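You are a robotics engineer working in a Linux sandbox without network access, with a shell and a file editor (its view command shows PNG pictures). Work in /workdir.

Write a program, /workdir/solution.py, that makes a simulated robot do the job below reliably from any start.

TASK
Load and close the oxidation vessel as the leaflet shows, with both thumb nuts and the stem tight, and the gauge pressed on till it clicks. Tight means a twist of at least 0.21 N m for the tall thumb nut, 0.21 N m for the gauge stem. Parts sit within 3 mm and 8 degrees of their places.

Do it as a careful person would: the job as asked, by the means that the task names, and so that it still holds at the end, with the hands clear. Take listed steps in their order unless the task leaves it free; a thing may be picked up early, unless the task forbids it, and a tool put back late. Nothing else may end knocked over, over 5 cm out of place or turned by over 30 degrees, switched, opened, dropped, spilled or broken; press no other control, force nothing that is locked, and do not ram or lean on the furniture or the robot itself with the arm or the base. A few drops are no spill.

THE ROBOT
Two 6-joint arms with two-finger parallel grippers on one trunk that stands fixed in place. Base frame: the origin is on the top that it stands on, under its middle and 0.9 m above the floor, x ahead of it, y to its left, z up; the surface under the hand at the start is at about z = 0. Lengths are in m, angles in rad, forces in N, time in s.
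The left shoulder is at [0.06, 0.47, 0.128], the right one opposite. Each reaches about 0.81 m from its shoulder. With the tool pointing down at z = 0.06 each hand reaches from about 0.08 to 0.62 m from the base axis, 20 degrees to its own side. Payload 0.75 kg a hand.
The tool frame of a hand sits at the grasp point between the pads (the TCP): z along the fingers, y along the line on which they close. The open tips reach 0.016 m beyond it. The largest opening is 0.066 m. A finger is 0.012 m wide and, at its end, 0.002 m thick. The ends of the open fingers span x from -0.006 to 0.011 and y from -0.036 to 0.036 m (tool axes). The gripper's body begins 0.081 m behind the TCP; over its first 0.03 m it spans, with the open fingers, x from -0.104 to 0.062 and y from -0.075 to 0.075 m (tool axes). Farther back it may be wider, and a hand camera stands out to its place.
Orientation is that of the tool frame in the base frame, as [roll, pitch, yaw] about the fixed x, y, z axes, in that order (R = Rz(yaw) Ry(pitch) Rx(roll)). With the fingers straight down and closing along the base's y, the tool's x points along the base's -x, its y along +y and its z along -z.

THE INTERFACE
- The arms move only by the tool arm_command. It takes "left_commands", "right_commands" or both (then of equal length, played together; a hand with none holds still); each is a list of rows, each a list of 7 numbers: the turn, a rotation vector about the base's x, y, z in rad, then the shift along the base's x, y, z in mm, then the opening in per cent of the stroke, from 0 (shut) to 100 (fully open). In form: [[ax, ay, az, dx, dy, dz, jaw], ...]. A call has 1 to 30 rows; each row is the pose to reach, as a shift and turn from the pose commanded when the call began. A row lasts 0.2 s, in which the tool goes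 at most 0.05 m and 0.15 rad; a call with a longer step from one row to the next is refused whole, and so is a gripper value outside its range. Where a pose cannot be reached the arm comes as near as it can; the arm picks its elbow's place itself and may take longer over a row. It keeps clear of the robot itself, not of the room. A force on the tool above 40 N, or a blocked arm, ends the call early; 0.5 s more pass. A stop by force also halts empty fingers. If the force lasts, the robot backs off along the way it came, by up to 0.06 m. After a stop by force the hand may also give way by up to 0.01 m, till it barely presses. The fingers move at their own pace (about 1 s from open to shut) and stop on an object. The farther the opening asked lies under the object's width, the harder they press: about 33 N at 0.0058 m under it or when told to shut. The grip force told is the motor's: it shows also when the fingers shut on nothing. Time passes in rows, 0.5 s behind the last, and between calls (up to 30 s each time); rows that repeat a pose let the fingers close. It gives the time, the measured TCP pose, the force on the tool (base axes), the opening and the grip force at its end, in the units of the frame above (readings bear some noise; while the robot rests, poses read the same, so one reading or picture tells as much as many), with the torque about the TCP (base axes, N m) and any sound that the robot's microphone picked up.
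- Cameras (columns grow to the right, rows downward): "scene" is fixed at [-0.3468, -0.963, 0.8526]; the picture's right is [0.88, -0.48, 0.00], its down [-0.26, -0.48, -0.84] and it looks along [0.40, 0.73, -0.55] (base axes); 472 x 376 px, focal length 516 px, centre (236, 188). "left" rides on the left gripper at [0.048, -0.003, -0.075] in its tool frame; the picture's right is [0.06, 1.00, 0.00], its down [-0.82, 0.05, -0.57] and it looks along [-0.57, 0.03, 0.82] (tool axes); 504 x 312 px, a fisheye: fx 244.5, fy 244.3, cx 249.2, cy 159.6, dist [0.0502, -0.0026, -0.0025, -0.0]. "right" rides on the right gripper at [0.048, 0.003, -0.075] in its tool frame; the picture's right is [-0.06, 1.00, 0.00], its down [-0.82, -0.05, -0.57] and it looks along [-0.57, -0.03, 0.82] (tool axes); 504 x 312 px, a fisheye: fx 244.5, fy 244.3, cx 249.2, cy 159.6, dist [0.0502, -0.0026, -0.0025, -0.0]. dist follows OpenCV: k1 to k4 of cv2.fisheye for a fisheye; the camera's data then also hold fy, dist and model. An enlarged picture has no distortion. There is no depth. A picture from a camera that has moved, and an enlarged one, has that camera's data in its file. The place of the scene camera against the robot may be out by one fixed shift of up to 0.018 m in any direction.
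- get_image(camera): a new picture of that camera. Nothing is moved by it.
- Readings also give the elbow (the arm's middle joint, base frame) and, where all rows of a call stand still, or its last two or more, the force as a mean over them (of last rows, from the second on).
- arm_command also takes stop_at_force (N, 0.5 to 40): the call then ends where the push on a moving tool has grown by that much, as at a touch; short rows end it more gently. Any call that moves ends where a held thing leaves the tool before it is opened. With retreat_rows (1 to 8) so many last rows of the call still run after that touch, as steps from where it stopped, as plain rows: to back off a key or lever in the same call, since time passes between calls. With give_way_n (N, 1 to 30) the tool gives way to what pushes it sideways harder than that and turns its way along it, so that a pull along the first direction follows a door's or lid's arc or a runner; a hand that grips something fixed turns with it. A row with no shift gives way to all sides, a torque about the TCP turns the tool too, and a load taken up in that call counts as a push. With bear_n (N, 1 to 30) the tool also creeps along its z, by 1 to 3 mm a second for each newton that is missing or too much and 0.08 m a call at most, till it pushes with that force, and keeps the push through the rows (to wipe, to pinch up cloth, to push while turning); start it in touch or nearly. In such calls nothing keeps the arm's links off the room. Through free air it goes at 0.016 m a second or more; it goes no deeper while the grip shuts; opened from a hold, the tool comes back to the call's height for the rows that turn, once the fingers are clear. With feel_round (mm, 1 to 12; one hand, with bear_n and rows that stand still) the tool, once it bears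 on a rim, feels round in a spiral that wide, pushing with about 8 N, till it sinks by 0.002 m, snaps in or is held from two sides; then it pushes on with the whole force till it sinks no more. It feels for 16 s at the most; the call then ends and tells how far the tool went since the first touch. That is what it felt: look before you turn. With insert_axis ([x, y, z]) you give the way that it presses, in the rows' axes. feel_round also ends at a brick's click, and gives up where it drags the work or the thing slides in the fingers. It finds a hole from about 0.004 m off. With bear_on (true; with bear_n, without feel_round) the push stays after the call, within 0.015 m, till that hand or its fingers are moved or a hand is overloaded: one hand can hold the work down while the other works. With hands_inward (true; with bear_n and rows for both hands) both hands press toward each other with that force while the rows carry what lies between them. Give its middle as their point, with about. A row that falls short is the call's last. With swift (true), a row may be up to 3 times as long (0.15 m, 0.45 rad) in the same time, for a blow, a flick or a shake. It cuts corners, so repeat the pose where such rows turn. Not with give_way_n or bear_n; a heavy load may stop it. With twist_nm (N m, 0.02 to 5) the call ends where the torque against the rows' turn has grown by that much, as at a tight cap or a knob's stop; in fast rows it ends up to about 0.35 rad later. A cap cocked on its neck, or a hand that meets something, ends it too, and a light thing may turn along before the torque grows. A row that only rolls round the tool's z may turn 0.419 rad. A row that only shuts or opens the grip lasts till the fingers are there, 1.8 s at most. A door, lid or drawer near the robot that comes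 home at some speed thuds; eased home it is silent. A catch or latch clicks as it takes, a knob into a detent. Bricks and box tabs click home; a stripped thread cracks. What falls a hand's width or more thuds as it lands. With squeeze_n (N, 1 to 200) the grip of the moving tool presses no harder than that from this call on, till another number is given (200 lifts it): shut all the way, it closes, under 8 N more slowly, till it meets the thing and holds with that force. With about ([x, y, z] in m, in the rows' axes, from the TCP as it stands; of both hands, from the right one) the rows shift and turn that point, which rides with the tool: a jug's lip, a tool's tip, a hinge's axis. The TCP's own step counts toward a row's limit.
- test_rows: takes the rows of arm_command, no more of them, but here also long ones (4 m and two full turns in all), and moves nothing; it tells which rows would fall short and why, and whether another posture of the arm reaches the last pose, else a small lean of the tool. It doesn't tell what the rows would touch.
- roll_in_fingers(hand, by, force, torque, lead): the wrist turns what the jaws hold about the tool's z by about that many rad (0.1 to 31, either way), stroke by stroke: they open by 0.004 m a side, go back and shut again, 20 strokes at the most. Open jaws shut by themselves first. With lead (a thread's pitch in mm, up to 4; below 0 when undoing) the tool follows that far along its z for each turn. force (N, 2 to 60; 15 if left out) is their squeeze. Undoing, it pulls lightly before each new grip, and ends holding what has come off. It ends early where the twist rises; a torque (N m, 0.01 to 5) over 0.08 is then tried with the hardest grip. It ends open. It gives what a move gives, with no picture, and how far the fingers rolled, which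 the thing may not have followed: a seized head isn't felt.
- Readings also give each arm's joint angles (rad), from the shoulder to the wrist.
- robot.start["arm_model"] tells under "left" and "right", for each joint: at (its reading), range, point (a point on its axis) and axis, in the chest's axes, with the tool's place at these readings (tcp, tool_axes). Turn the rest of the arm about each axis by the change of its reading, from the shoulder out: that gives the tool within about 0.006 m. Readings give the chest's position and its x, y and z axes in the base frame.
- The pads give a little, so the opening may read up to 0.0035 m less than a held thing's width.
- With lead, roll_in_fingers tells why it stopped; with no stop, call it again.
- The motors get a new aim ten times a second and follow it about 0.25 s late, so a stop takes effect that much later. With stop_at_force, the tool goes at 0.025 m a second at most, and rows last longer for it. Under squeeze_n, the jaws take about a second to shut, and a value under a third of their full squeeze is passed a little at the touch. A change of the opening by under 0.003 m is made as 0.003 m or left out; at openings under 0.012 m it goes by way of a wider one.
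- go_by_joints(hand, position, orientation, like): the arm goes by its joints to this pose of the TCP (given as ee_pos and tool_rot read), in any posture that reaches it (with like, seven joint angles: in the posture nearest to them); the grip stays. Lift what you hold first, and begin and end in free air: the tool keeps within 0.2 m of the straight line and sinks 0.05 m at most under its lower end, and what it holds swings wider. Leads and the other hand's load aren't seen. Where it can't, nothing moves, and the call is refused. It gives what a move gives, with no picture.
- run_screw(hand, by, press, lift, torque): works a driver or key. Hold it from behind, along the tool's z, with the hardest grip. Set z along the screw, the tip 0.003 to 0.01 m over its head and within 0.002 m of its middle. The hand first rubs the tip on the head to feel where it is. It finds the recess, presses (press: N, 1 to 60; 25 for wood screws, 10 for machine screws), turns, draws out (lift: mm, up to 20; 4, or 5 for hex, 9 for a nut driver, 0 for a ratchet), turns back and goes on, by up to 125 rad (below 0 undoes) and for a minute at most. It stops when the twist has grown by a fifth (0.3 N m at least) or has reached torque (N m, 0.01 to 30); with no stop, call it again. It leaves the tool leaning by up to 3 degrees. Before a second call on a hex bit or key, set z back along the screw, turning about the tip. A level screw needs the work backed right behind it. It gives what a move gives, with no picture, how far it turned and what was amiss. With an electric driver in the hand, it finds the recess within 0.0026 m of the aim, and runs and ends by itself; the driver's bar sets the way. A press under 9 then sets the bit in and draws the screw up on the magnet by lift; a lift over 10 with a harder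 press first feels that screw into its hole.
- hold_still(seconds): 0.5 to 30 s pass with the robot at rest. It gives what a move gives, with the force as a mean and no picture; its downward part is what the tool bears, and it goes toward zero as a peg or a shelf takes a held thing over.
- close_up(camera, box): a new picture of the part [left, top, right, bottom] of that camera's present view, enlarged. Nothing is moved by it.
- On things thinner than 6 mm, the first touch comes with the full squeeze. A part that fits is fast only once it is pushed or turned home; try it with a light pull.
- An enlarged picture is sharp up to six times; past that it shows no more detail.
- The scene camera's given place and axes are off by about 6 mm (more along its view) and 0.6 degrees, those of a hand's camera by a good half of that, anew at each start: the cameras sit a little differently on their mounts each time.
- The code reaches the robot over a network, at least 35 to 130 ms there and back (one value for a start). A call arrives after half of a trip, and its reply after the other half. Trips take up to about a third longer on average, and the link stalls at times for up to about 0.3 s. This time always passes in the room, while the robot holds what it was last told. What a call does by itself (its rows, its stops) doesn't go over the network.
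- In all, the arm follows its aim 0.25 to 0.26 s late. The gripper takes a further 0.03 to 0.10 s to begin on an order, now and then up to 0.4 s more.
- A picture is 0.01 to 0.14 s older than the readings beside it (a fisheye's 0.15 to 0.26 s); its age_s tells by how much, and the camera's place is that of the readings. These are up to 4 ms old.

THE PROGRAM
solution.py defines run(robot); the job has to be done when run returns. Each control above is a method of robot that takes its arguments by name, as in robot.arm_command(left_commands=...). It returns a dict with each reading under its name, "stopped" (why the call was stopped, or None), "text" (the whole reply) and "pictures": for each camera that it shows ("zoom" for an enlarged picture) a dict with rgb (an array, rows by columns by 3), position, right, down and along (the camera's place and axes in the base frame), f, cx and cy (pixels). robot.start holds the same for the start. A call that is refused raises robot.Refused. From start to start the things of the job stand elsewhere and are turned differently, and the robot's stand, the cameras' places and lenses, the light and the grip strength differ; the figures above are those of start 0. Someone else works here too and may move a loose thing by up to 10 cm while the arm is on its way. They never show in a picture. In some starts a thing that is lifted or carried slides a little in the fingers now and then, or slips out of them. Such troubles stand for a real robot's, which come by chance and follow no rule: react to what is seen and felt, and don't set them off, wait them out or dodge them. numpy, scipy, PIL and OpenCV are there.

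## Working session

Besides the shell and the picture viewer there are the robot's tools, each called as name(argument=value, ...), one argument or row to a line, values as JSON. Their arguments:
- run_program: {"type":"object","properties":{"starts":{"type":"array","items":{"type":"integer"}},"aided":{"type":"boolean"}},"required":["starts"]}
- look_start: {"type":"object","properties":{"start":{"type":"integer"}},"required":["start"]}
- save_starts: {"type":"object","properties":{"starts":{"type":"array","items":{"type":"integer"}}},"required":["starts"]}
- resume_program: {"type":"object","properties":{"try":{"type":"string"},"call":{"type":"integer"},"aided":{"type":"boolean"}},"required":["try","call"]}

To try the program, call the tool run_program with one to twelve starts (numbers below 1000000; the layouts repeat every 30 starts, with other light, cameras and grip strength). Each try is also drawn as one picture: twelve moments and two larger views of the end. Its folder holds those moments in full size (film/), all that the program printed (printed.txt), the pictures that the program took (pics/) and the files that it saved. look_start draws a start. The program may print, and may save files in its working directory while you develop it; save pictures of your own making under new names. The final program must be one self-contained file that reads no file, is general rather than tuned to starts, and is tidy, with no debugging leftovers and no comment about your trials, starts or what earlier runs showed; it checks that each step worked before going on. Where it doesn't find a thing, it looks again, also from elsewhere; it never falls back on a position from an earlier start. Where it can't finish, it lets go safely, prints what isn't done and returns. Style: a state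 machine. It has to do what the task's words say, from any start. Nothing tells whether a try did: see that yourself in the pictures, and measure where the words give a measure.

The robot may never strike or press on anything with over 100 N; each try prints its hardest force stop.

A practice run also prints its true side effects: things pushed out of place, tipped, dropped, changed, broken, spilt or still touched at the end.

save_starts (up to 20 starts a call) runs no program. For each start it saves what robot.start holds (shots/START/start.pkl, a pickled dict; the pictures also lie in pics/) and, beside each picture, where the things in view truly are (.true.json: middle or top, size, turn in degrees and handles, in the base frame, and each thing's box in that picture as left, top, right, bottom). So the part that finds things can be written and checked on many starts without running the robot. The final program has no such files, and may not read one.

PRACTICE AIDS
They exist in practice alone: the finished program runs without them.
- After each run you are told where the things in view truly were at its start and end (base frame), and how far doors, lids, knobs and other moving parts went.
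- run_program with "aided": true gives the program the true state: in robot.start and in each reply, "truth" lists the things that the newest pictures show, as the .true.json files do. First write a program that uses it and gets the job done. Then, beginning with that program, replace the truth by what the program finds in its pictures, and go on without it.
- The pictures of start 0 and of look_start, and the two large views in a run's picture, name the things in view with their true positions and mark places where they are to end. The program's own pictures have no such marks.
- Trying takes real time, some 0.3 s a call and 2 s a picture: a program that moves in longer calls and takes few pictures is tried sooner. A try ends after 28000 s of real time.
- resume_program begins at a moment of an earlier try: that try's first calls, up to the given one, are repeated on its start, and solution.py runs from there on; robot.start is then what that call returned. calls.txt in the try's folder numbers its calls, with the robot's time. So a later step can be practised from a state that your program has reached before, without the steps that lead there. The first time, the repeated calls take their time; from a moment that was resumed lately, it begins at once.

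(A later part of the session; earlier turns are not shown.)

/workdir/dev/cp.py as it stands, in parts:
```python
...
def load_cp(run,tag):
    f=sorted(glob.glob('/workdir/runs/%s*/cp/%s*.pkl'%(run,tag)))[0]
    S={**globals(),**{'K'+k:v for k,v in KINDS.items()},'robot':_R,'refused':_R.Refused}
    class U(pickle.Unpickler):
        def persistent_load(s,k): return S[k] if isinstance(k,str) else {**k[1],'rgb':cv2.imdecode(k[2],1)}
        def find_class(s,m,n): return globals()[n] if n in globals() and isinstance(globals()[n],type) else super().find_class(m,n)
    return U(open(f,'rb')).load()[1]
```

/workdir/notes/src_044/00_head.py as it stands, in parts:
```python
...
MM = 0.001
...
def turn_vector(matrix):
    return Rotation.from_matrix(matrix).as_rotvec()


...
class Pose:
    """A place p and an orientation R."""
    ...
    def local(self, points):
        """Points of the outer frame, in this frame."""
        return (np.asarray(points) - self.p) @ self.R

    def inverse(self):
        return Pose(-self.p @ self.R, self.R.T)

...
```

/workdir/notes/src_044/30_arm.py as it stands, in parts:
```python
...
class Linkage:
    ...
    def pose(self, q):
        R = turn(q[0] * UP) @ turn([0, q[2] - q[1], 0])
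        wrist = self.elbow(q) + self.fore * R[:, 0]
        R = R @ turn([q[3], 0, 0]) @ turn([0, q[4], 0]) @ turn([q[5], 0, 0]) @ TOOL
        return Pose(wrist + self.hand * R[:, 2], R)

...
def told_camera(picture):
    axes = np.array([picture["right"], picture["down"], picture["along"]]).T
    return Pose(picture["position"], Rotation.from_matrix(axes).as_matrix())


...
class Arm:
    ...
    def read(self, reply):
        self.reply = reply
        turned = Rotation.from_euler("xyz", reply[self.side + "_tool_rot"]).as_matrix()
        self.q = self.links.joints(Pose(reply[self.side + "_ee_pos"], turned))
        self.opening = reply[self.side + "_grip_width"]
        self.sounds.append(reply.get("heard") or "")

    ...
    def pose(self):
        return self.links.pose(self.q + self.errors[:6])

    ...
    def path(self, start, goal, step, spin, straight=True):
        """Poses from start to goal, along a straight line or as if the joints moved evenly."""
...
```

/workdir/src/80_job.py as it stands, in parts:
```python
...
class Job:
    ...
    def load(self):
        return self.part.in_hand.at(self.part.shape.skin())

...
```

```bash
cd /workdir && sed -n 203,210p runs/045_start138/calls.txt | cut -c1-400; W=200 dev/lg 045_start140 280 400 "approach|way |grasp|f[0-9]+_|inspect" | cut -c1-200 | grep -v "STATE align\|STATE carry\|STATE recover"
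```

```text
203 391.4 s arm_command
204 392.7 s arm_command
205 392.8 s close_up
206 395.4 s arm_command
207 396.6 s arm_command
208 403.4 s arm_command
209 406.0 s arm_command
210 406.0 s close_up
[281 519] TRUTH reach washer [([0.221, 0.145, 0.017], 0, 0.016, -90.0), ([0.34, 0.032, 0.101], 0, 0.1, 165.0)]
[281 519] STATE lift washer left
[282 520] closed 0.0192 19.0
[284 522] held 0.0192 [2.37 0.06 10.53] [-0.46 0.06 0.32]
[286 529] miss [-0.49 1.17 -14.89] [0.49 -0.13 -0. ]
[288 532] miss [-0.13 0.24 2.3 ] [0.2 -0.1 -0. ]
[288 532] STATE insert washer left
[290 533] lowered [0.11 -1.12 8.73] wanted 5.0543 6.0607 [-1.7, 4.7, 3.8]
[290 533] TROUBLE insert the washer does not go in [([0.34, -0.093, 0.109], 14, 0.105, 180.0), ([0.34, 0.032, 0.101], 0, 0.1, 165.0)]
[293 538] miss [0.52 0.66 -10.19] [-7.46 -0.12 0. ]
[295 541] TROUBLE align the washer is not seen in the hand [([0.341, -0.092, 0.118], 0, 0.117, 180.0), ([0.34, 0.032, 0.101], 0, 0.1, 165.0)]
[298 548] miss [-0.93 -0.17 -12.65] [0.12 0.66 0. ]
[300 551] miss [0.38 0.67 -3.15] [0.52 -0.05 0. ]
[302 554] miss [0.27 -0.14 0.96] [0.34 -0.07 0. ]
[302 554] STATE insert washer left
[304 556] lowered [0.18 -0.05 7.91] wanted 3.5459 0.6123 [-0.3, -0.9, 4.3]
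[304 556] TROUBLE insert the washer does not go in [([0.339, -0.092, 0.109], 0, 0.108, -105.0), ([0.34, 0.032, 0.101], 0, 0.1, 165.0)]
[305 557] STATE set_down washer left
[307 563] setting [0.22 0.14 0.04] 0.6698
[308 565] set [0.22 0.14 0.01] 1.3529
[311 569] STATE plan washer left
[311 569] PLAN 0.19 left (20, 1, 3.5) tilt -30 [-1.4 1.17 1.94 0.73 0.86 -1.9 ] None
[311 569] STATE reach washer left
[320 580] TRUTH reach washer [([0.22, 0.144, 0.017], 0, 0.016, -108.0), ([0.34, 0.032, 0.101], 0, 0.1, 165.0)]
[320 580] STATE lift washer left
[321 581] closed 0.0183 19.5
[323 583] held 0.0183 [3.39 0.04 10. ] [-0.41 -0.25 0.41]
[325 589] miss [-0.56 0.61 -14.73] [0.99 0.06 -0. ]
[327 592] miss [0.11 -0.12 4.07] [0.02 -0.27 0. ]
[327 592] STATE insert washer left
[329 593] lowered [0.22 -1.38 8.62] wanted 5.0219 0.2055 [0.8, -1.6, 8.4]
[329 593] TROUBLE insert the washer does not go in [([0.34, -0.093, 0.11], 0, 0.109, -168.0), ([0.34, 0.032, 0.101], 0, 0.1, 165.0)]
[332 597] miss [-1.23 0.32 -9.79] [0.41 0.04 -0. ]
[335 603] miss [-0.46 0.1 0.11] [-0.02 0.34 -0. ]
[335 603] STATE insert washer left
[337 605] lowered [0.59 -1.52 8.06] wanted 4.8687 0.825 [0.8, -1.2, 8.1]
[337 605] TROUBLE insert the washer does not go in [([0.34, -0.093, 0.11], 1, 0.109, -168.0), ([0.34, 0.032, 0.101], 0, 0.1, 165.0)]
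[340 610] miss [-1.47 0.43 -17.14] [0.76 0.09 -0. ]
[343 615] miss [-0.75 0.76 0.23] [-0.11 0.12 0. ]
[346 621] miss [-0.03 -0.4 0.58] [0.14 -0.09 -0. ]
[346 621] STATE insert washer left
[348 623] lowered [-0.31 -0.85 8.12] wanted 4.7604 0.4151 [1.3, -1.8, 1.0]
[348 623] TROUBLE insert the washer does not go in [([0.339, -0.092, 0.11], 0, 0.109, 162.0), ([0.34, 0.032, 0.101], 0, 0.1, 165.0)]
[349 625] STATE set_down washer left
[351 631] setting [0.22 0.14 0.04] 0.1564
[352 633] set [0.22 0.14 0.02] 1.6933
[355 638] STATE plan washer left
[356 642] PLAN 0.20 right (20, 1, 3.5) tilt -30 [1.45 0.35 0.45 -0.46 1.31 1.32] None
[356 642] STATE reach washer right
[371 666] TRUTH reach washer [([0.222, 0.138, 0.017], 0, 0.016, -107.0), ([0.34, 0.032, 0.101], 0, 0.1, 165.0)]
[371 666] STATE lift washer right
[372 668] closed 0.0189 17.8
[374 669] held 0.0189 [6.34 0.23 12.68] [0.39 0.11 -0.32]
[377 677] miss [1.22 -0.24 -7.24] [-0.47 -0.35 0. ]
[379 681] miss [0.04 -0.22 -0.46] [0.18 0.14 0. ]
[379 681] STATE insert washer right
[381 682] lowered [0.43 -0.62 3.5 ] wanted 3.5 0.489 [-0.8, 0.8, 1.7]
[381 682] TRUTH insert washer [([0.34, -0.093, 0.105], 1, 0.103, -17.0), ([0.34, 0.032, 0.101], 0, 0.1, 165.0)]
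[381 682] STATE release washer right
[384 687] STATE check washer right
[385 687] TRUTH check washer [([0.34, -0.093, 0.101], 0, 0.1, -17.0), ([0.34, 0.032, 0.101], 0, 0.1, 165.0)]
[385 687] STATE plan nut right
[385 687] PLAN 0.78 right (27.8, 34, 4) tilt -44 [0.39 1.21 2.18 0.45 1.27 0.33] (array([140. , -32.56, 0. ]), (0.0))
[385 687] STATE reach nut right
[392 704] TRUTH reach nut [([0.246, -0.082, 0.012], 77, -0.006, -68.0), ([0.16, -0.327, 0.014], 90, 0.0, 169.0)]
[392 704] STATE lift nut right
[393 705] closed 0.0264 33.2
[395 706] held 0.0264 [3.61 0.1 12.41] [0.09 -0.31 0.42]
[395 706] STATE set_down nut right
[398 716] setting [0.14 -0.03 0.02] 1.1111
[399 718] set [0.14 -0.03 0. ] 0.2117
```

```bash
cd /workdir && W=200 dev/lg 045_start127 750 900 "approach|way |grasp|inspect|f[0-9]+_" | cut -c1-200 | grep -v "STATE align\|STATE carry\|STATE recover"; ls exp; ls runs/045_start138/cp | sed -n 40,75p | tr '\n' ' '
```

```text
[750 1476] miss [-1.37 -1.75 -5.36] [0.39 0.28 -0. ]
[753 1482] miss [-0.53 -1.99 2.11] [-0.37 -0.07 -0. ]
[755 1485] miss [0.05 -1.76 -1.42] [-0.21 0.17 -0. ]
[759 1494] miss [-0.51 -1.8 -0.85] [0.09 0.22 0. ]
[763 1504] miss [-0.08 -1.46 -0.16] [-0.03 0.1 -0. ]
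[766 1510] miss [-0.25 -1.68 -0.55] [-0.1 0.05 -0. ]
[766 1510] STATE insert gauge right
[768 1512] lowered [0.1 1.63 11.29] wanted 0.0 3.0457 [-0.5, 0.1, 10.7]
[769 1514] big miss right [-0.2 -0.9 30.7] [3.3 -1.1 -0.4] q0 [0.98 0.91 0.91 0.49 0.91 -0.78] q [0.98 0.94 0.97 0.52 0.86 -0.82] dq [-4. 42. -8. 19. -9. -2.]
[770 1514] lowered [0.11 1.71 10.81] wanted 0.0 1.6607 [-0.6, -1.3, 13.3]
[770 1514] TROUBLE insert the gauge does not go in [([0.34, 0.072, 0.213], 2, 0.193, -6.0)]
[771 1516] big miss right [0.3 -3.4 -33.3] [-3.5 1.7 0.1] q0 [0.98 0.93 0.96 0.52 0.86 -0.82] q [0.98 0.9 0.9 0.47 0.95 -0.75] dq [-2. -24. 42. -10. 2. -4.]
[773 1520] miss [-2.97 -5.74 -4.97] [-2.5 6.24 0. ]
[775 1524] miss [-1.78 -0.82 -0.39] [0.03 0.06 -0. ]
[777 1528] miss [-1.21 -1.2 1.54] [-0.11 0.06 -0. ]
[780 1534] miss [-1.13 -0.74 0.23] [0.12 -0.25 0. ]
[782 1538] miss [-1.43 -0.86 0.39] [0.07 0.03 -0. ]
[784 1541] miss [-1.65 -0.64 0.43] [0.11 -0.19 -0. ]
[784 1541] STATE insert gauge right
[786 1543] lowered [1.74 0.53 11.21] wanted 0.0 1.7194 [-0.7, 3.8, 6.1]
[787 1545] big miss right [-2. -2. 29.7] [2.8 -1.8 0. ] q0 [1.26 0.87 0.83 -0.58 1.02 0.87] q [1.26 0.9 0.88 -0.61 0.98 0.91] dq [6. 45. 0. -20. -6. 12.]
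[788 1545] lowered [0.8 0.74 10.29] wanted 0.0 3.1609 [-0.8, -0.6, 10.9]
[788 1545] TROUBLE insert the gauge does not go in [([0.34, 0.069, 0.213], 3, 0.191, -66.0)]
[789 1547] big miss right [-1.9 -0.5 -28.9] [-2.9 1.6 0.4] q0 [1.26 0.89 0.88 -0.61 0.98 0.91] q [1.26 0.86 0.8 -0.57 1.07 0.84] dq [-1. -20. 40. 14. -6. -6.]
[791 1550] miss [-1.97 -2.67 -4.67] [0.01 -0.18 0. ]
[793 1554] miss [-0.79 -1.59 -0.61] [0.03 0.3 -0. ]
[795 1557] miss [-1.37 -1.36 -1.16] [-0.13 0.18 0. ]
[797 1560] miss [-1.45 -1.4 0.91] [-0.09 -0.18 -0. ]
[800 1567] miss [-1.38 -1.63 3.45] [0.04 -0.04 0. ]
[802 1570] miss [-1.64 -1.88 -1.02] [-0.16 -0.1 0. ]
[802 1570] STATE insert gauge right
[804 1572] lowered [1.19 1.07 11.19] wanted 0.0 1.1186 [-2.1, -2.5, 5.4]
[805 1574] big miss right [-0.3 -2.7 30.3] [3.2 -1.4 -0.6] q0 [1.12 0.98 1.01 -0.09 0.74 0.1 ] q [1.12 1. 1.05 -0.1 0.69 0.11] dq [0. 47. 1. -9. -13. 17.]
[806 1574] lowered [1.05 0.84 10.98] wanted 0.0 1.6263 [-1.5, -2.5, 11.2]
[806 1574] TROUBLE insert the gauge does not go in [([0.341, 0.07, 0.213], 2, 0.193, -37.0)]
[807 1576] big miss right [-3.1 -3.6 -27.7] [-2.7 1.2 0.2] q0 [1.12 0.99 1.05 -0.1 0.69 0.11] q [1.13 0.98 1. -0.1 0.78 0.1 ] dq [2. -9. 54. -2. -11. -0.]
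[807 1576] STATE set_down gauge right
[810 1584] setting [0.06 -0.21 0.02] 6.3476
[812 1587] setting [0.06 -0.21 0.01] 0.2871
[813 1589] set [0.06 -0.21 0. ] 1.3174
[816 1592] STATE plan gauge right
[817 1599] PLAN 0.44 left (52, 29, 6) tilt -45 [-1.46 0.53 0.86 -0.6 0.59 0.82] None
[817 1599] STATE reach gauge left
[825 1613] TRUTH reach gauge [([0.065, -0.218, 0.02], 0, 0.0, 62.0)]
[825 1613] STATE lift gauge left
[826 1615] closed 0.0503 31.6
[828 1616] held 0.0503 [1.24 0.1 9.5 ] [-0.46 -0.73 2.41]
[831 1625] miss [-3.81 -0.12 -14.71] [0.58 0.24 -0. ]
[834 1631] miss [-0.02 -0.52 0.63] [0.07 -0.11 0. ]
[834 1631] STATE insert gauge left
[836 1633] lowered [0.09 0.25 10.3 ] wanted 0.0 0.8893 [-1.5, 7.4, 15.3]
[837 1635] big miss left [-0.9 -3.8 27.1] [-3.5 -0.9 0.1] q0 [-0.65 1.2 1.35 -0.86 1.19 1.41] q [-0.65 1.21 1.37 -0.89 1.15 1.45] dq [4. 30. -23. -38. 9. 5.]
[838 1635] lowered [0.59 1.3 10.25] wanted 0.0 8.936 [-2.2, 6.4, 22.2]
[838 1635] TROUBLE insert the gauge does not go in [([0.339, 0.066, 0.212], 9, 0.189, 65.0)]
[839 1637] big miss left [-2.5 3.4 -27.4] [3.5 1. -0.3] q0 [-0.65 1.21 1.37 -0.89 1.16 1.45] q [-0.66 1.2 1.33 -0.82 1.21 1.37] dq [-9. -20. 38. 37. -9. -1.]
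[841 1643] miss [-3.46 0.23 -6.83] [1.79 6.41 -0. ]
[844 1650] miss [-0.16 -0.16 0.09] [0.03 0.07 -0. ]
[844 1650] STATE insert gauge left
[846 1652] lowered [0.08 -0.05 9.89] wanted 0.0 1.3462 [-6.3, 6.7, 13.4]
[847 1655] big miss left [2. -0.5 27.7] [-1.5 -2.7 -0.5] q0 [-1.21 1.29 1.52 0.85 0.98 -1.34] q [-1.21 1.29 1.54 0.89 0.96 -1.38] dq [-5. 33. -24. 28. 15. 12.]
[848 1655] lowered [-0.6 0.07 9.76] wanted 0.0 5.3529 [-5.3, 7.6, 21.9]
[848 1655] TROUBLE insert the gauge does not go in [([0.341, 0.069, 0.212], 5, 0.19, 154.0)]
[849 1657] big miss left [-2.3 1.5 -28. ] [1.9 2.7 0.4] q0 [-1.21 1.29 1.54 0.89 0.96 -1.38] q [-1.2 1.29 1.5 0.81 1. -1.29] dq [5. -26. 33. -28. -11. -9.]
[851 1660] miss [-3.54 -2.79 -11.39] [-0.78 5.37 -0. ]
[853 1664] miss [-0.05 -0.29 0.56] [0.14 -0.11 -0. ]
[853 1664] STATE insert gauge left
[855 1667] lowered [0.08 -0.08 1.42] wanted 0.0 0.4734 [0.6, -1.4, 5.4]
[855 1667] TRUTH insert gauge [([0.339, 0.069, 0.205], 3, 0.184, -175.0)]
[855 1667] STATE release gauge left
[858 1671] STATE check gauge left
[859 1671] TRUTH check gauge [([0.34, 0.069, 0.205], 0, 0.185, -175.0)]
[859 1671] STATE plan gauge left
[859 1671] PLAN 0.70 left (0, 38.5, 0) tilt -15 [-0.92 1.1 0.98 -0.09 1.44 0.17] None
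[859 1671] STATE reach gauge left
[870 1689] TRUTH reach gauge [([0.34, 0.069, 0.205], 0, 0.185, -175.0)]
[870 1689] STATE press gauge left
[871 1693] NOTE arm_command heard snap
[871 1693] PRESS 16 [-0.7, 2.8, 18.1] [342.6 67.11 239.27] [([0.34, 0.069, 0.203], 1, 0.184, -175.0)]
[874 1697] STATE check gauge left
[875 1697] TRUTH check gauge [([0.339, 0.07, 0.203], 0, 0.184, -175.0)]
[875 1697] STATE clear_hands gauge left
[877 1703] STATE report gauge left
drop.py
e1.py
e10.py
e11.py
e2.py
e20.py
e21.py
e22.py
e23.py
e3.py
e35.py
e4.py
e40.py
e5.py
e6.py
e7.py
e8.py
e9.py
e_flip.py
hooks.py
0168_reach_ring.pkl 0168_recover_ring.pkl 0177_press_ring.pkl 0181_check_ring.pkl 0182_plan_head.pkl 0182_reach_head.pkl 0185_recover_head.pkl 0188_find_head.pkl 0190_examine_head.pkl 0194_plan_head.pkl 0195_reach_head.pkl 0202_lift_head.pkl 0205_carry_head.pkl 0206_recover_head.pkl 0207_carry_head.pkl 0209_align_head.pkl 0216_insert_head.pkl 0223_check_head.pkl 0224_plan_washer.pkl 0224_reach_washer.pkl 0233_lift_washer.pkl 0236_carry_washer.pkl 0237_align_washer.pkl 0240_insert_washer.pkl 0245_check_washer.pkl 0246_plan_washer.pkl 0246_reach_washer.pkl 0256_lift_washer.pkl 0259_carry_washer.pkl 0260_align_washer.pkl 0268_insert_washer.pkl 0270_recover_washer.pkl 0271_carry_washer.pkl 0272_align_washer.pkl 0292_insert_washer.pkl 0294_recover_washer.pkl 
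```

```bash
cd /workdir && W=200 dev/lg 045_start127 746 804 "way |grasp|inspect|big miss" | cut -c1-170 | grep -v "STATE align\|STATE carry\|STATE recover"
```

```text
[747 1467] f435_GAUGE q 0.58 n 478 p [63.7 -217.7 40.8] d [1.8 -0.7 0.4] lean 0.4
[747 1467] f436_GAUGE q 0.59 n 479 p [63.8 -217.7 40.8] d [1.9 -0.7 0.5] lean 0.5
[747 1467] held 0.0508 [5.78 -0.05 7.03] [0.05 -0.1 0.4 ]
[750 1476] f437_GAUGE q 0.65 n 378 p [341.4 73.6 206.6] d [-0. -0.2 -0. ] lean 0.5
[750 1476] f438_mix q 0.75 n 213 p [342.1 71.8 1.2] d [0.3 -0. 1.2] lean 0.6
[750 1476] miss [-1.37 -1.75 -5.36] [0.39 0.28 -0. ]
[751 1479] approach [-0.23 -0.93 0.4 ]
[752 1482] approach [-0.34 -0.24 1.72]
[753 1482] f439_GAUGE q 0.67 n 379 p [340.9 73.9 199.2] d [-0. 0. 0.] lean 0.4
[753 1482] f440_mix q 0.75 n 239 p [342.4 71.5 1.3] d [0.3 -0.1 0. ] lean 0.6
[753 1482] miss [-0.53 -1.99 2.11] [-0.37 -0.07 -0. ]
[754 1485] approach [0.23 0.17 -1.91]
[755 1485] f441_GAUGE q 0.66 n 378 p [340.3 73.5 202.4] d [0. -0.1 -0. ] lean 0.3
[755 1485] f442_mix q 0.69 n 231 p [342.2 71.6 1. ] d [-0.1 -0. -0.3] lean 0.5
[755 1485] miss [0.05 -1.76 -1.42] [-0.21 0.17 -0. ]
[756 1489] approach [0.39 -0.74 3.19]
[757 1491] approach [-0.29 0.65 0.52]
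[758 1494] approach [-0.16 0.37 -1.43]
[759 1494] f443_GAUGE q 0.66 n 378 p [340.7 73.6 202. ] d [0. -0. -0.] lean 0.2
[759 1494] f444_mix q 0.76 n 231 p [342.3 71.6 1.2] d [-0. 0. 0.2] lean 0.6
[759 1494] miss [-0.51 -1.8 -0.85] [0.09 0.22 0. ]
[760 1498] approach [-1.04 0.47 0.96]
[761 1501] approach [0.89 -0.29 -1.69]
[762 1504] approach [-0. 0.43 -0.66]
[763 1504] f445_GAUGE q 0.67 n 379 p [340.3 73.3 201.4] d [-0. -0. 0.] lean 0.1
[763 1504] f446_mix q 0.76 n 240 p [342.3 71.7 1.3] d [0. 0.1 0.1] lean 0.6
[763 1504] miss [-0.08 -1.46 -0.16] [-0.03 0.1 -0. ]
[764 1507] approach [0.69 -0.11 -2.52]
[765 1510] approach [-0.08 0.27 -0.85]
[766 1510] f447_GAUGE q 0.66 n 379 p [340.4 73.6 201.6] d [0. -0. 0.] lean 0.1
[766 1510] f448_mix q 0.73 n 234 p [342.2 71.8 1.1] d [-0.1 0.1 -0.2] lean 0.6
[766 1510] miss [-0.25 -1.68 -0.55] [-0.1 0.05 -0. ]
[766 1510] STATE insert gauge right
[768 1512] f449_GAUGE q 0.40 n 395 p [340.7 73.8 198. ] d [-0.1 -1.2 1.7] lean 0.2
[768 1512] f450_GAUGE q 0.68 n 411 p [340.6 73.6 196.3] d [-0. 0.3 -0.4] lean 3.0
[768 1512] f451_mix q 0.67 n 236 p [342.2 71.8 1.1] d [0.2 0. 0. ] lean 0.5
[768 1512] lowered [0.1 1.63 11.29] wanted 0.0 3.0457 [-0.5, 0.1, 10.7]
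[770 1514] f452_GAUGE q 0.68 n 424 p [340.5 73.4 196.2] d [-0. 0.1 -0. ] lean 1.7
[770 1514] f453_mix q 0.68 n 224 p [342.2 71.7 1.4] d [-0.1 -0.2 0.3] lean 0.6
[770 1514] lowered [0.11 1.71 10.81] wanted 0.0 1.6607 [-0.6, -1.3, 13.3]
[770 1514] TROUBLE insert the gauge does not go in [([0.34, 0.072, 0.213], 2, 0.193, -6.0)]
[773 1520] f454_GAUGE q 0.29 n 390 p [341.9 74.7 204.6] d [-0.4 -0.7 -1.2] lean 1.9
[773 1520] f455_GAUGE q 0.71 n 375 p [344.7 76.2 205.8] d [0.1 0. 0.2] lean 6.7
[773 1520] f456_mix q 0.76 n 205 p [342.6 70.8 0.8] d [1.3 -1.2 0.8] lean 0.2
[773 1520] miss [-2.97 -5.74 -4.97] [-2.5 6.24 0. ]
[774 1524] approach [0.26 0.15 -0.66]
[775 1524] f457_GAUGE q 0.68 n 377 p [343.2 71.4 201. ] d [0.1 -0. -0. ] lean 0.1
[775 1524] f458_mix q 0.63 n 340 p [342.3 71.1 0.6] d [-0.3 0.2 -0.2] lean 0.3
[775 1524] miss [-1.78 -0.82 -0.39] [0.03 0.06 -0. ]
[776 1528] approach [0.36 0.02 1.08]
[777 1528] f459_GAUGE q 0.69 n 380 p [342.7 71.7 199.2] d [0. 0. -0.] lean 0.1
[777 1528] f460_mix q 0.62 n 354 p [342.3 70.9 0.7] d [0. -0.1 0.1] lean 0.3
[777 1528] miss [-1.21 -1.2 1.54] [-0.11 0.06 -0. ]
[778 1531] approach [-0.73 0. -0.62]
[779 1534] approach [0.53 0.07 -0.25]
[780 1534] f461_GAUGE q 0.71 n 377 p [342.8 71.2 200.6] d [-0. -0. -0.] lean 0.3
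[780 1534] f462_mix q 0.62 n 352 p [342.4 70.9 0.9] d [0.1 -0.1 0.1] lean 0.3
[780 1534] miss [-1.13 -0.74 0.23] [0.12 -0.25 0. ]
[781 1538] approach [0.24 -0.22 0.13]
[782 1538] f463_GAUGE q 0.68 n 377 p [342.7 71.4 200.4] d [-0. -0. 0.] lean 0.1
[782 1538] f464_mix q 0.62 n 346 p [342. 70.9 0.8] d [-0.4 0. -0.1] lean 0.2
[782 1538] miss [-1.43 -0.86 0.39] [0.07 0.03 -0. ]
[783 1541] approach [-0.22 0.2 0. ]
[784 1541] f465_GAUGE q 0.71 n 376 p [343.3 71. 200.5] d [0. 0. -0.] lean 0.2
[784 1541] f466_mix q 0.62 n 350 p [342.4 70.8 0.9] d [0.4 -0.1 0.2] lean 0.3
[784 1541] miss [-1.65 -0.64 0.43] [0.11 -0.19 -0. ]
[784 1541] STATE insert gauge right
[786 1543] f467_GAUGE q 0.70 n 388 p [343.5 70.9 195.9] d [-0. 0. -0.] lean 1.7
[786 1543] f468_mix q 0.61 n 353 p [342.4 70.6 0.7] d [-0. -0.2 -0.2] lean 0.2
[786 1543] lowered [1.74 0.53 11.21] wanted 0.0 1.7194 [-0.7, 3.8, 6.1]
[788 1545] f469_GAUGE q 0.66 n 389 p [342.5 71.3 195.2] d [-0. 0. 0.] lean 3.2
[788 1545] f470_mix q 0.62 n 349 p [342.3 70.7 0.9] d [-0. 0.2 0.2] lean 0.2
[788 1545] lowered [0.8 0.74 10.29] wanted 0.0 3.1609 [-0.8, -0.6, 10.9]
[788 1545] TROUBLE insert the gauge does not go in [([0.34, 0.069, 0.213], 3, 0.191, -66.0)]
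[791 1550] f471_GAUGE q 0.66 n 368 p [343.1 74.1 205.5] d [-0. -0.1 -0.1] lean 0.2
[791 1550] f472_mix q 0.64 n 401 p [343. 71.8 0.9] d [1.3 -0.2 0.9] lean 0.5
[791 1550] miss [-1.97 -2.67 -4.67] [0.01 -0.18 0. ]
[792 1554] approach [0.43 0.21 -1.01]
[793 1554] f473_GAUGE q 0.69 n 375 p [341.9 73. 201.6] d [0. 0. -0.] lean 0.3
[793 1554] f474_mix q 0.63 n 462 p [343.3 71.8 1. ] d [0.1 -0. 0.1] lean 0.6
[793 1554] miss [-0.79 -1.59 -0.61] [0.03 0.3 -0. ]
[794 1557] approach [-0.19 0.27 -1.62]
[795 1557] f475_GAUGE q 0.69 n 374 p [342.5 72.8 202.1] d [-0. -0. 0.] lean 0.2
[795 1557] f476_mix q 0.63 n 449 p [343.5 71.8 1. ] d [0.1 -0. -0. ] lean 0.7
[795 1557] miss [-1.37 -1.36 -1.16] [-0.13 0.18 0. ]
[796 1560] approach [-0.42 0.21 0.88]
[797 1560] f477_GAUGE q 0.69 n 382 p [342.4 73.1 199.1] d [0. 0. -0.] lean 0.2
[797 1560] f478_mix q 0.63 n 481 p [342.9 72.5 0. ] d [-0.4 0.5 -1. ] lean 0.6
[797 1560] miss [-1.45 -1.4 0.91] [-0.09 -0.18 -0. ]
[798 1564] approach [0.79 -0.26 -1.39]
[799 1567] approach [-0.48 0.15 1.96]
[800 1567] f479_GAUGE q 0.69 n 388 p [342.5 72.9 197.5] d [0. 0. 0.] lean 0.1
[800 1567] f480_mix q 0.63 n 504 p [343.4 71.7 1. ] d [0.4 -0.6 0.9] lean 0.7
[800 1567] miss [-1.38 -1.63 3.45] [0.04 -0.04 0. ]
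[801 1570] approach [-0.36 -0.37 -1.44]
[802 1570] f481_GAUGE q 0.67 n 374 p [342.6 73.4 201.9] d [-0. -0. 0.] lean 0.2
[802 1570] f482_mix q 0.64 n 449 p [343.4 71.9 0.9] d [-0.1 0.2 -0.1] lean 0.7
[802 1570] miss [-1.64 -1.88 -1.02] [-0.16 -0.1 0. ]
[802 1570] STATE insert gauge right
[804 1572] f483_GAUGE q 0.73 n 388 p [342.6 72.6 196.3] d [-0.1 -0.1 0.1] lean 1.1
[804 1572] f484_mix q 0.62 n 467 p [343.5 71.7 1.2] d [0.2 -0.1 0.3] lean 0.6
[804 1572] lowered [1.19 1.07 11.19] wanted 0.0 1.1186 [-2.1, -2.5, 5.4]
```

```bash
cd /workdir && export OMP_NUM_THREADS=1 OPENBLAS_NUM_THREADS=1 && cat dev/cp.py && cat > /tmp/q.py <<'E'
import sys,glob,os
exec(open('/workdir/dev/cp.py').read().split("if __name__")[0])
for run in sys.argv[1:]:
  for f in sorted(glob.glob('/workdir/runs/%s/cp/*_insert_*.pkl'%run)):
    tag=os.path.basename(f)[:-4]
    job=load_cp(run,tag)
    job=job[1] if isinstance(job,tuple) else job
    a=job.arm; qp=a.q.copy(); a.read(a.reply); qr=a.q
    P,R=a.links.pose(qp),a.links.pose(qr)
    print(run,tag,a.side,'dq mrad',((qp-qr)*1000).round(1),'tool frame',(R.local(P.p)*1000).round(2),'base',((P.p-R.p)*1000).round(2))
E
python3 /tmp/q.py 045_start127
```

```text
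# load_cp(run, call) -> job from a checkpoint, offline
exec(open('/workdir/dev/sv.py').read())
import io
class _R:
    class Refused(Exception): pass
def load_cp(run,tag):
    f=sorted(glob.glob('/workdir/runs/%s*/cp/%s*.pkl'%(run,tag)))[0]
    S={**globals(),**{'K'+k:v for k,v in KINDS.items()},'robot':_R,'refused':_R.Refused}
    class U(pickle.Unpickler):
        def persistent_load(s,k): return S[k] if isinstance(k,str) else {**k[1],'rgb':cv2.imdecode(k[2],1)}
        def find_class(s,m,n): return globals()[n] if n in globals() and isinstance(globals()[n],type) else super().find_class(m,n)
    return U(open(f,'rb')).load()[1]
045_start127 0081_insert_liner left dq mrad [ 0.9  0.1  0.9 -0.9  0.7  0.8] tool frame [ 0.13 -0.39  0.17] base [ 0.03  0.4  -0.18]
045_start127 0121_insert_coil left dq mrad [ 1.3 -0.4  0.5  0.3  2.   2.5] tool frame [ 0.25 -0.78  0.29] base [ 0.28  0.76 -0.33]
045_start127 0154_insert_cover left dq mrad [0.3 0.2 0.6 0.4 1.5 1.1] tool frame [-0.08 -0.49  0.05] base [-0.06  0.49 -0.06]
045_start127 0177_insert_spring left dq mrad [-0.   0.1  0.4  1.3  0.3 -0.3] tool frame [-0.27  0.13  0.08] base [ 0.11  0.28 -0.09]
045_start127 0206_insert_ring left dq mrad [ 0.9  0.1 -0.1 -0.4  1.9  1.8] tool frame [ 0.07 -0.47 -0.1 ] base [0.07 0.48 0.09]
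045_start127 0241_insert_head right dq mrad [-2.6 -4.  -6.  -0.1  1.2 -1.5] tool frame [-0.86 -0.1   1.43] base [ 1.63 -0.06 -0.36]
045_start127 0272_insert_washer left dq mrad [ 0.9 -0.8 -1.  -1.7  2.2  2.3] tool frame [ 0.17 -0.    0.01] base [-0.06  0.16 -0.02]
045_start127 0292_insert_washer left dq mrad [ 0.3  0.8  1.7 -0.1 -0.3 -0.3] tool frame [ 0.38 -0.08  0.05] base [-0.1   0.34 -0.15]
045_start127 0362_insert_nut left dq mrad [ 1.3  0.3  0.4 -0.   0.6  2.3] tool frame [-0.58 -0.11 -0.02] base [ 0.27  0.52 -0.01]
045_start127 0456_insert_nut left dq mrad [ 1.   0.6  0.4 -0.3  0.5  0.7] tool frame [-0.4  -0.27 -0.23] base [0.3  0.38 0.21]
045_start127 0581_insert_gasket left dq mrad [ 0.7  0.1  1.  -0.3  0.5  2.6] tool frame [0.05 0.46 0.27] base [ 0.06  0.46 -0.29]
045_start127 0661_insert_stem left dq mrad [ 0.5 -0.5 -1.1  0.2  1.1  1.2] tool frame [-0.21 -0.2  -0.12] base [0.26 0.15 0.11]
045_start127 0766_insert_gauge right dq mrad [  1.9  -7.5 -10.4  -1.3   1.7   3.4] tool frame [-1.12 -0.08  1.82] base [ 0.08  2.07 -0.53]
045_start127 0784_insert_gauge right dq mrad [-2.9 -5.5 -8.2  1.9  0.5 -3.6] tool frame [-1.18 -0.3   1.51] base [ 1.79  0.72 -0.24]
045_start127 0802_insert_gauge right dq mrad [ -0.1  -8.7 -12.2  -1.    4.    0.4] tool frame [-1.14 -0.11  1.85] base [ 1.13  1.78 -0.55]
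045_start127 0834_insert_gauge left dq mrad [ 1.3  0.9  1.8 -1.3  0.3  1.1] tool frame [ 0.36 -0.09 -0.35] base [ 0.04  0.51 -0.02]
045_start127 0844_insert_gauge left dq mrad [-0.   0.   2.8 -0.3 -1.7 -0.4] tool frame [0.93 0.09 0.48] base [-0.25  0.17 -1.01]
045_start127 0853_insert_gauge left dq mrad [-0.4 -0.4  0.3  0.1 -0.5  0.4] tool frame [ 0.32 -0.16  0.04] base [-0.13 -0.2  -0.27]
```

save_starts(
  starts=[127,128,132,134,137,138,139,140,141,142,144,145,125,126,129],
)

```text
shots/127: start.pkl, pics/000_scene.true.json, pics/000_right.true.json, pics/000_left.true.json
shots/128: start.pkl, pics/000_scene.true.json, pics/000_right.true.json, pics/000_left.true.json
shots/132: start.pkl, pics/000_scene.true.json, pics/000_right.true.json, pics/000_left.true.json
shots/134: start.pkl, pics/000_scene.true.json, pics/000_right.true.json, pics/000_left.true.json
shots/137: start.pkl, pics/000_scene.true.json, pics/000_right.true.json, pics/000_left.true.json
shots/138: start.pkl, pics/000_scene.true.json, pics/000_right.true.json, pics/000_left.true.json
shots/139: start.pkl, pics/000_scene.true.json, pics/000_right.true.json, pics/000_left.true.json
shots/140: start.pkl, pics/000_scene.true.json, pics/000_right.true.json, pics/000_left.true.json
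shots/141: start.pkl, pics/000_scene.true.json, pics/000_right.true.json, pics/000_left.true.json
shots/142: start.pkl, pics/000_scene.true.json, pics/000_right.true.json, pics/000_left.true.json
shots/144: start.pkl, pics/000_scene.true.json, pics/000_right.true.json, pics/000_left.true.json
shots/145: start.pkl, pics/000_scene.true.json, pics/000_right.true.json, pics/000_left.true.json
shots/125: start.pkl, pics/000_scene.true.json, pics/000_right.true.json, pics/000_left.true.json
shots/126: start.pkl, pics/000_scene.true.json, pics/000_right.true.json, pics/000_left.true.json
shots/129: start.pkl, pics/000_scene.true.json, pics/000_right.true.json, pics/000_left.true.json
```

```bash
cd /workdir && export OMP_NUM_THREADS=1 OPENBLAS_NUM_THREADS=1; cat > /tmp/m.py <<'E'
import sys,glob,os,pickle
exec(open('/workdir/dev/sv.py').read())
np.set_printoptions(precision=2,suppress=True,linewidth=200)
for f in sorted(glob.glob('/workdir/shots/*/start.pkl'),key=lambda f:int(f.split('/')[-2])):
    s=pickle.load(open(f,'rb')); out=[]
    for side,sign in (('left',1),('right',-1)):
        T=Pose(s[side+'_ee_pos'],Rotation.from_euler('xyz',s[side+'_tool_rot']).as_matrix())
        M=T.inverse()@told_camera(s['pictures'][side])
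        H=Pose(np.array([47.9, -2.85 * sign, -74.3]) * MM, Rotation.from_euler("xyz", [-0.6125, 0.0007, np.pi / 2 - 0.06 * sign]).as_matrix())
        out+=[(M.p-H.p)*1000,turn_vector(M.R@H.R.T)*1000]
    print(f.split('/')[-2],*out,s['chest position'],np.array(s['chest axes'])[0])
E
python3 /tmp/m.py
```

```text
0 [-0.01 -0.24 -0.28] [ 0.07  1.39 -0.11] [ 0.   -0.03 -0.  ] [-0.63  0.64 -0.58] [-0.0001, 0.0, 0.128] [1. 0. 0.]
1 [-0.28  0.32  0.  ] [2.16 2.8  0.61] [0.22 0.16 0.11] [1.69 1.98 0.46] [0.0001, -0.0001, 0.128] [1. 0. 0.]
2 [ 0.22 -0.7  -0.11] [ 1.   -0.32  1.08] [ 0.22  0.22 -0.09] [ 0.54 -0.7   1.4 ] [0.0001, -0.0001, 0.1281] [1. 0. 0.]
3 [-0.17 -0.41 -0.21] [-1.18 -0.7   1.2 ] [-0.03  0.2  -0.08] [0.2  0.01 2.21] [0.0002, 0.0001, 0.128] [1. 0. 0.]
4 [ 0.34 -0.32  0.12] [-1.43 -0.57  0.25] [0.07 0.09 0.15] [-0.78 -0.28  0.91] [-0.0001, 0.0002, 0.1279] [1. 0. 0.]
5 [ 0.24 -0.26 -0.19] [ 0.4  -2.24  2.43] [-0.14  0.2  -0.11] [ 1.48 -0.86  1.44] [-0.0001, -0.0, 0.1281] [1. 0. 0.]
6 [-0.18  0.54  0.11] [ 1.41 -0.15 -1.2 ] [-0.08  0.43  0.42] [ 0.55 -0.34 -1.91] [-0.0001, 0.0002, 0.128] [1. 0. 0.]
7 [-0.31  0.06  0.01] [ 0.38 -0.3  -0.45] [-0.09  0.17 -0.11] [-0.43  0.61 -0.87] [-0.0, -0.0001, 0.1279] [1. 0. 0.]
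8 [0.49 0.26 0.13] [0.26 0.57 0.  ] [ 0.17  0.   -0.1 ] [ 0.42  1.22 -1.57] [0.0002, 0.0001, 0.1281] [1. 0. 0.]
9 [ 0.22 -0.12  0.3 ] [ 1.29  0.29 -1.24] [ 0.01 -0.05  0.  ] [ 1.25  0.82 -0.7 ] [0.0, -0.0, 0.1281] [1. 0. 0.]
10 [-0.12  0.27 -0.08] [ 1.6  -0.58  1.38] [ 0.06  0.3  -0.01] [1.31 0.29 2.1 ] [-0.0001, -0.0001, 0.1279] [1. 0. 0.]
11 [-0.38 -0.11  0.19] [1.36 2.38 0.21] [-0.14  0.2  -0.1 ] [1.13 1.17 1.14] [0.0001, 0.0002, 0.128] [1. 0. 0.]
12 [ 0.74  0.11 -0.37] [-0.88 -0.21  0.26] [-2.14  0.19  3.37] [-0.82 -1.   -0.98] [-0.0001, -0.0, 0.1279] [1. 0. 0.]
13 [-0.51  0.06 -0.07] [ 0.17 -1.1   1.36] [ 0.01  0.1  -0.1 ] [0.87 0.82 0.04] [-0.0002, 0.0001, 0.128] [1. 0. 0.]
14 [ 0.31 -0.05 -0.  ] [ 1.5   1.24 -1.08] [ 0.48  0.1  -0.49] [1.8  0.18 0.22] [-0.0001, -0.0001, 0.128] [1. 0. 0.]
15 [0.72 0.38 0.83] [ 0.99 -0.4   1.4 ] [0.06 0.08 0.1 ] [ 3.48 -0.04  0.83] [0.0, -0.0001, 0.128] [1. 0. 0.]
16 [0.36 0.35 0.1 ] [ 0.8  -2.17 -0.98] [ 0.18 -0.07 -0.09] [-0.64 -1.3  -0.29] [0.0, 0.0, 0.1282] [1. 0. 0.]
17 [-0.23 -0.04  0.26] [ 0.38 -0.36  0.19] [0.31 0.3  0.  ] [-0.37 -0.57 -0.5 ] [0.0, -0.0001, 0.1279] [1. 0. 0.]
18 [-0.16 -0.04  0.13] [ 0.82  1.26 -0.79] [0.1  0.16 0.05] [0.56 0.84 0.28] [0.0001, -0.0, 0.128] [1. 0. 0.]
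19 [-0.16 -0.13  0.23] [ 2.74 -1.67 -0.04] [-0.16  0.21 -0.14] [ 2.82 -0.93 -0.52] [-0.0001, 0.0001, 0.128] [1. 0. 0.]
20 [-0.42 -0.13  0.01] [ 0.63  0.17 -1.05] [ 0.1  -0.05  0.4 ] [-0.26  0.47 -1.72] [-0.0001, 0.0001, 0.1281] [1. 0. 0.]
21 [-0.26 -0.46 -0.18] [1.65 2.02 3.36] [-0.09  0.25 -0.  ] [2.34 0.53 3.98] [0.0, -0.0001, 0.1278] [1. 0. 0.]
22 [-0.12  0.24  0.43] [ 0.99 -0.42  0.08] [-0.01 -0.04 -0.19] [-0.56 -0.14  1.33] [0.0, 0.0001, 0.128] [1. 0. 0.]
23 [ 0.39  0.31 -0.27] [0.96 2.2  0.02] [ 0.28  0.03 -0.05] [-0.59  2.14 -1.05] [0.0002, -0.0, 0.1281] [1. 0. 0.]
24 [ 0.23 -0.11  0.  ] [ 1.36 -0.6  -1.56] [-0.02 -0.04  0.02] [ 1.14 -0.57 -1.97] [0.0001, -0.0, 0.128] [1. 0. 0.]
25 [-0.38 -0.3  -0.11] [ 0.4 -0.5 -2.5] [ 0.26 -0.1  -0.1 ] [-0.87 -0.99 -2.38] [-0.0002, -0.0, 0.1282] [1. 0. 0.]
26 [0.48 0.49 0.23] [0.99 0.67 1.66] [ 0.21 -0.    0.01] [ 1.57  0.03 -0.15] [0.0001, -0.0002, 0.128] [1. 0. 0.]
27 [-0.46  0.21  0.12] [ 2.   -0.22 -0.35] [ 0.31  0.33 -0.1 ] [ 0.63 -0.07 -0.48] [-0.0, 0.0, 0.128] [1. 0. 0.]
28 [0.52 0.24 0.02] [-0.41 -0.29 -0.56] [0.01 0.05 0.  ] [-0.06  0.78 -0.31] [0.0001, -0.0004, 0.1278] [1. 0. 0.]
29 [ 0.39 -0.24  0.03] [ 0.9   0.53 -1.66] [-0.24 -0.05  0.09] [-0.04  1.63 -2.5 ] [-0.0, -0.0002, 0.1281] [1. 0. 0.]
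125 [ 0.22 -0.31  0.2 ] [ 1.4  -0.29  0.09] [-0.   -0.25 -0.13] [ 1.51 -1.    0.09] [-0.0001, -0.0, 0.1281] [1. 0. 0.]
126 [-0.23  0.39  0.01] [0.63 0.75 0.98] [ 0.28  0.13 -0.06] [0.49 1.37 0.85] [0.0, -0.0001, 0.128] [1. 0. 0.]
127 [-0.12  0.19  0.03] [-1.2   1.27 -0.33] [-1.23 -0.18  1.64] [-0.27  1.07 -0.52] [-0.0001, -0.0001, 0.128] [1. 0. 0.]
128 [0.39 0.45 0.33] [0.78 0.84 1.9 ] [ 0.13 -0.25 -0.04] [-0.78  0.01  1.17] [0.0002, 0.0001, 0.1279] [1. 0. 0.]
129 [-0.42 -0.03  0.1 ] [ 1.26 -0.96 -2.34] [-0.1   0.15  0.08] [-1.53 -0.35 -1.39] [0.0001, 0.0, 0.128] [1. 0. 0.]
132 [ 0.34 -0.07  0.12] [-0.33  1.53 -0.21] [0.21 0.05 0.2 ] [-0.01  1.32 -0.24] [0.0001, 0.0001, 0.1281] [1. 0. 0.]
134 [0.33 0.58 0.22] [-0.53 -0.54 -1.17] [ 0.02  0.25 -0.  ] [-1.13 -0.44 -1.54] [-0.0001, 0.0001, 0.1279] [1. 0. 0.]
137 [0.59 0.14 0.03] [-0.89 -1.09  0.71] [ 0.01  0.02 -0.2 ] [0.   0.55 0.53] [0.0, 0.0, 0.128] [1. 0. 0.]
138 [-0.56  0.01  0.21] [ 1.79 -1.    0.03] [-0.03 -0.11 -0.28] [ 3.28 -0.45 -0.49] [0.0002, 0.0001, 0.128] [1. 0. 0.]
139 [-0.13  0.39 -0.1 ] [ 0.21 -0.53 -0.44] [-0.16  0.45 -0.14] [1.74 0.01 0.08] [-0.0001, 0.0001, 0.1281] [1. 0. 0.]
140 [-0.27 -0.53  0.21] [2.64 1.22 0.41] [0.05 0.24 0.09] [1.61 0.43 1.95] [-0.0001, 0.0001, 0.1281] [1. 0. 0.]
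141 [-0.36  0.16  0.03] [-0.82 -0.86  0.96] [ 0.18  0.09 -0.05] [-1.09 -0.77  1.33] [0.0001, 0.0001, 0.1281] [1. 0. 0.]
142 [ 0.08  0.32 -0.08] [ 0.47 -0.97  0.71] [ 0.23  0.24 -0.22] [ 0.8  -0.76  1.51] [0.0001, 0.0001, 0.1279] [1. 0. 0.]
144 [ 0.58 -0.07  0.21] [ 1.58 -1.95  0.16] [ 0.02 -0.15 -0.09] [ 0.82 -0.24 -0.09] [-0.0001, 0.0002, 0.128] [1. 0. 0.]
145 [-0.16  0.14  0.26] [-0.12  1.7  -1.82] [-0.09  0.25  0.1 ] [ 0.45  0.76 -2.15] [0.0003, 0.0001, 0.1281] [1. 0. 0.]
```

```bash
cd /workdir && export OMP_NUM_THREADS=1 OPENBLAS_NUM_THREADS=1 && cat > /tmp/q.py <<'E'
import sys,glob,os
exec(open('/workdir/dev/cp.py').read())
np.set_printoptions(precision=2,suppress=True,linewidth=200)
for run in sys.argv[1:]:
  D={}
  for f in sorted(glob.glob('/workdir/runs/%s/cp/*.pkl'%run)):
    tag=os.path.basename(f)[:-4]; st=tag.split('_')[1]
    if st not in('insert','lift','carry','screw','release','tighten','press','plan','set'): continue
    job=load_cp(run,tag)
    a=job.arm
    if a is None: continue
    qp=a.q.copy(); a.read(a.reply); qr=a.q
    if np.allclose(qp,qr): continue
    P,R=a.links.pose(qp),a.links.pose(qr)
    D.setdefault((a.side),[]).append(np.r_[(P.p-R.p)*1000,turn_vector(P.R@R.R.T)*1000])
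  for k,v in sorted(D.items()): v=np.array(v); print(run,k,len(v),'mean',v.mean(0),'sd',v.std(0),'max',abs(v-v.mean(0)).max(0))
E
python3 /tmp/q.py 045_start128 045_start132 045_start134 045_start137 045_start138 045_start139 045_start140 045_start141 045_start142 045_start145
```

```text
045_start128 left 34 mean [-0.32  0.36 -0.08  0.33  0.11 -0.98] sd [0.18 0.21 0.19 0.71 0.68 0.67] max [0.33 0.38 0.53 1.33 1.6  1.29]
045_start128 right 43 mean [-0.12  0.12  0.01  0.8   0.07 -0.38] sd [0.2  0.19 0.15 0.72 0.85 0.67] max [0.41 0.59 0.38 1.65 1.89 1.62]
045_start132 left 56 mean [-0.49  0.01 -0.07  0.4   0.84  0.12] sd [0.18 0.2  0.16 0.8  0.65 0.62] max [0.52 0.51 0.41 2.24 1.33 1.66]
045_start132 right 28 mean [-0.09 -0.08 -0.01  0.37  0.78  0.28] sd [0.14 0.2  0.19 0.72 0.82 0.62] max [0.34 0.46 0.44 1.67 1.63 1.56]
045_start134 left 36 mean [-0.22  0.5  -0.1   1.32 -0.94  0.65] sd [0.17 0.17 0.21 0.81 0.85 0.83] max [0.39 0.37 0.42 1.6  1.88 1.8 ]
045_start134 right 43 mean [-0.07  0.12  0.04  1.34 -0.95  1.18] sd [0.17 0.17 0.23 0.63 0.77 0.63] max [0.45 0.56 0.82 1.34 2.14 1.31]
045_start137 left 52 mean [-0.35  0.35 -0.1   0.86 -0.38 -0.32] sd [0.19 0.17 0.16 0.76 0.71 0.59] max [0.57 0.39 0.42 1.66 1.63 1.46]
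045_start137 right 30 mean [-0.09  0.03 -0.    0.85 -0.22  0.13] sd [0.21 0.19 0.14 0.74 0.75 0.72] max [0.63 0.37 0.25 1.62 1.6  1.43]
045_start138 left 36 mean [ 0.27  0.07 -0.03 -1.77  0.14 -0.66] sd [0.18 0.21 0.16 0.75 0.63 0.7 ] max [0.5  0.5  0.36 1.91 1.43 1.7 ]
045_start138 right 1 mean [ 0.1  -0.09  0.26 -1.55  0.01 -0.2 ] sd [0. 0. 0. 0. 0. 0.] max [0. 0. 0. 0. 0. 0.]
045_start139 left 80 mean [ 0.33  0.39 -0.13 -0.32 -0.77  0.21] sd [0.18 0.18 0.17 0.69 0.84 0.69] max [0.49 0.5  0.47 1.98 1.86 1.5 ]
045_start140 left 42 mean [ 0.1  -0.25 -0.09 -1.26  1.61 -1.49] sd [0.24 0.21 0.16 0.8  0.75 0.64] max [0.41 0.51 0.44 2.08 2.5  1.92]
045_start140 right 47 mean [ 0.04 -0.11  0.1  -1.09  1.31 -1.09] sd [0.19 0.18 0.19 0.7  0.73 0.78] max [0.49 0.41 0.51 1.54 1.63 1.7 ]
045_start141 left 52 mean [ 0.52  0.15 -0.04  1.44 -0.83 -1.  ] sd [0.21 0.21 0.18 0.81 0.68 0.71] max [0.51 0.53 0.51 1.93 1.66 1.57]
045_start141 right 33 mean [ 0.12  0.12  0.02  1.63 -0.53 -0.72] sd [0.21 0.19 0.2  0.84 0.88 0.68] max [0.6  0.46 0.56 1.6  1.69 1.38]
045_start142 left 69 mean [ 0.06  0.32  0.06  0.18 -0.47 -0.87] sd [0.17 0.19 0.18 0.8  0.69 0.7 ] max [0.48 0.49 0.49 1.75 2.2  1.7 ]
045_start142 right 10 mean [-0.01 -0.06  0.12  0.09 -0.21 -0.68] sd [0.14 0.09 0.19 0.57 0.78 0.26] max [0.26 0.2  0.28 0.86 1.31 0.5 ]
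045_start145 left 50 mean [ 0.22  0.31 -0.07 -0.26  1.07  1.05] sd [0.17 0.18 0.2  0.85 1.   0.62] max [0.34 0.38 0.85 2.99 2.87 1.48]
045_start145 right 29 mean [-0.04  0.06  0.03 -0.29  1.19  1.33] sd [0.16 0.17 0.17 0.55 0.68 0.67] max [0.37 0.39 0.44 1.63 1.6  1.67]
```

```bash
cd /workdir && export OMP_NUM_THREADS=1 OPENBLAS_NUM_THREADS=1 && cat dev/drift.py; python3 dev/drift.py 044 045 | tail -30; grep -n "told_" -r dev src exp | cut -c1-160
```

```text
import sys,glob,re,numpy as np
out={}
for f in sorted(sum([glob.glob('/workdir/runs/%s_*/log.txt'%r) for r in sys.argv[1].split(',')],[])):
    L=open(f).read(); m=re.search(r'TRUTH check head \[\(\[([^\]]*)\]',L)
    if not m: continue
    V=np.array(eval(m[1]))
    for m in re.finditer(r'\] miss \[([^\]]*)\][^\n]*\n[^\n]*STATE insert (\w+) (\w+)\n(?:[^\n]*f\d+_[^\n]*\n|[^\n]*NOTE[^\n]*\n)*[^\n]*lowered \[([^\]]*)\] wanted (\S+) (\S+)',L):
        a=-np.array(m[1].split(),float); b=np.array(m[4].split(),float); s=1 if m[3]=='left' else -1
        sh=np.array([.06,.47 if s>0 else -.47,0]); r=(V-sh)*[1,1,0]; r/=np.linalg.norm(r); t=np.cross([0,0,1],r)
        out.setdefault(m[2],[]).append(((b-a)@r,(b-a)@t,a@r,a@t,b[2]-float(m[5]),s))
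for k,v in out.items():
    v=np.array(v); print('%-7s n %3d drift rad %.2f±%.2f tan %.2f±%.2f | start rad %.2f±%.2f tan %.2f±%.2f | dz %.1f'%(k,len(v),*[x for i in range(4) for x in(np.median(v[:,i]),v[:,i].std())],np.median(v[:,4])),'| L %.2f %.2f R %.2f %.2f'%(*np.median(v[v[:,5]>0,:2],0),*np.median(v[v[:,5]<0,:2],0)),'corr %.2f %.2f'%(np.corrcoef(v[:,0],v[:,2])[0,1],np.corrcoef(v[:,1],v[:,3])[0,1]))
dev/t_refind.py:9:    shots.append((arm,(p,arm.links.joints(told_camera(p)@arm.told_mount.inverse()),.066)))
dev/mock.py:20:        a=s.job.arms[camera=='right']; C=s.pose(camera)@a.told_mount; s.pics+=1; s.t+=.3
src/30_arm.py:60:def told_camera(picture):
src/30_arm.py:77:        self.mount = self.told_mount = Pose(np.array([47.9, -2.85 * self.sign, -74.3]) * MM, Rotation.from_euler(
src/30_arm.py:219:        self.q = self.links.joints(told_camera(picture) @ self.told_mount.inverse())
```

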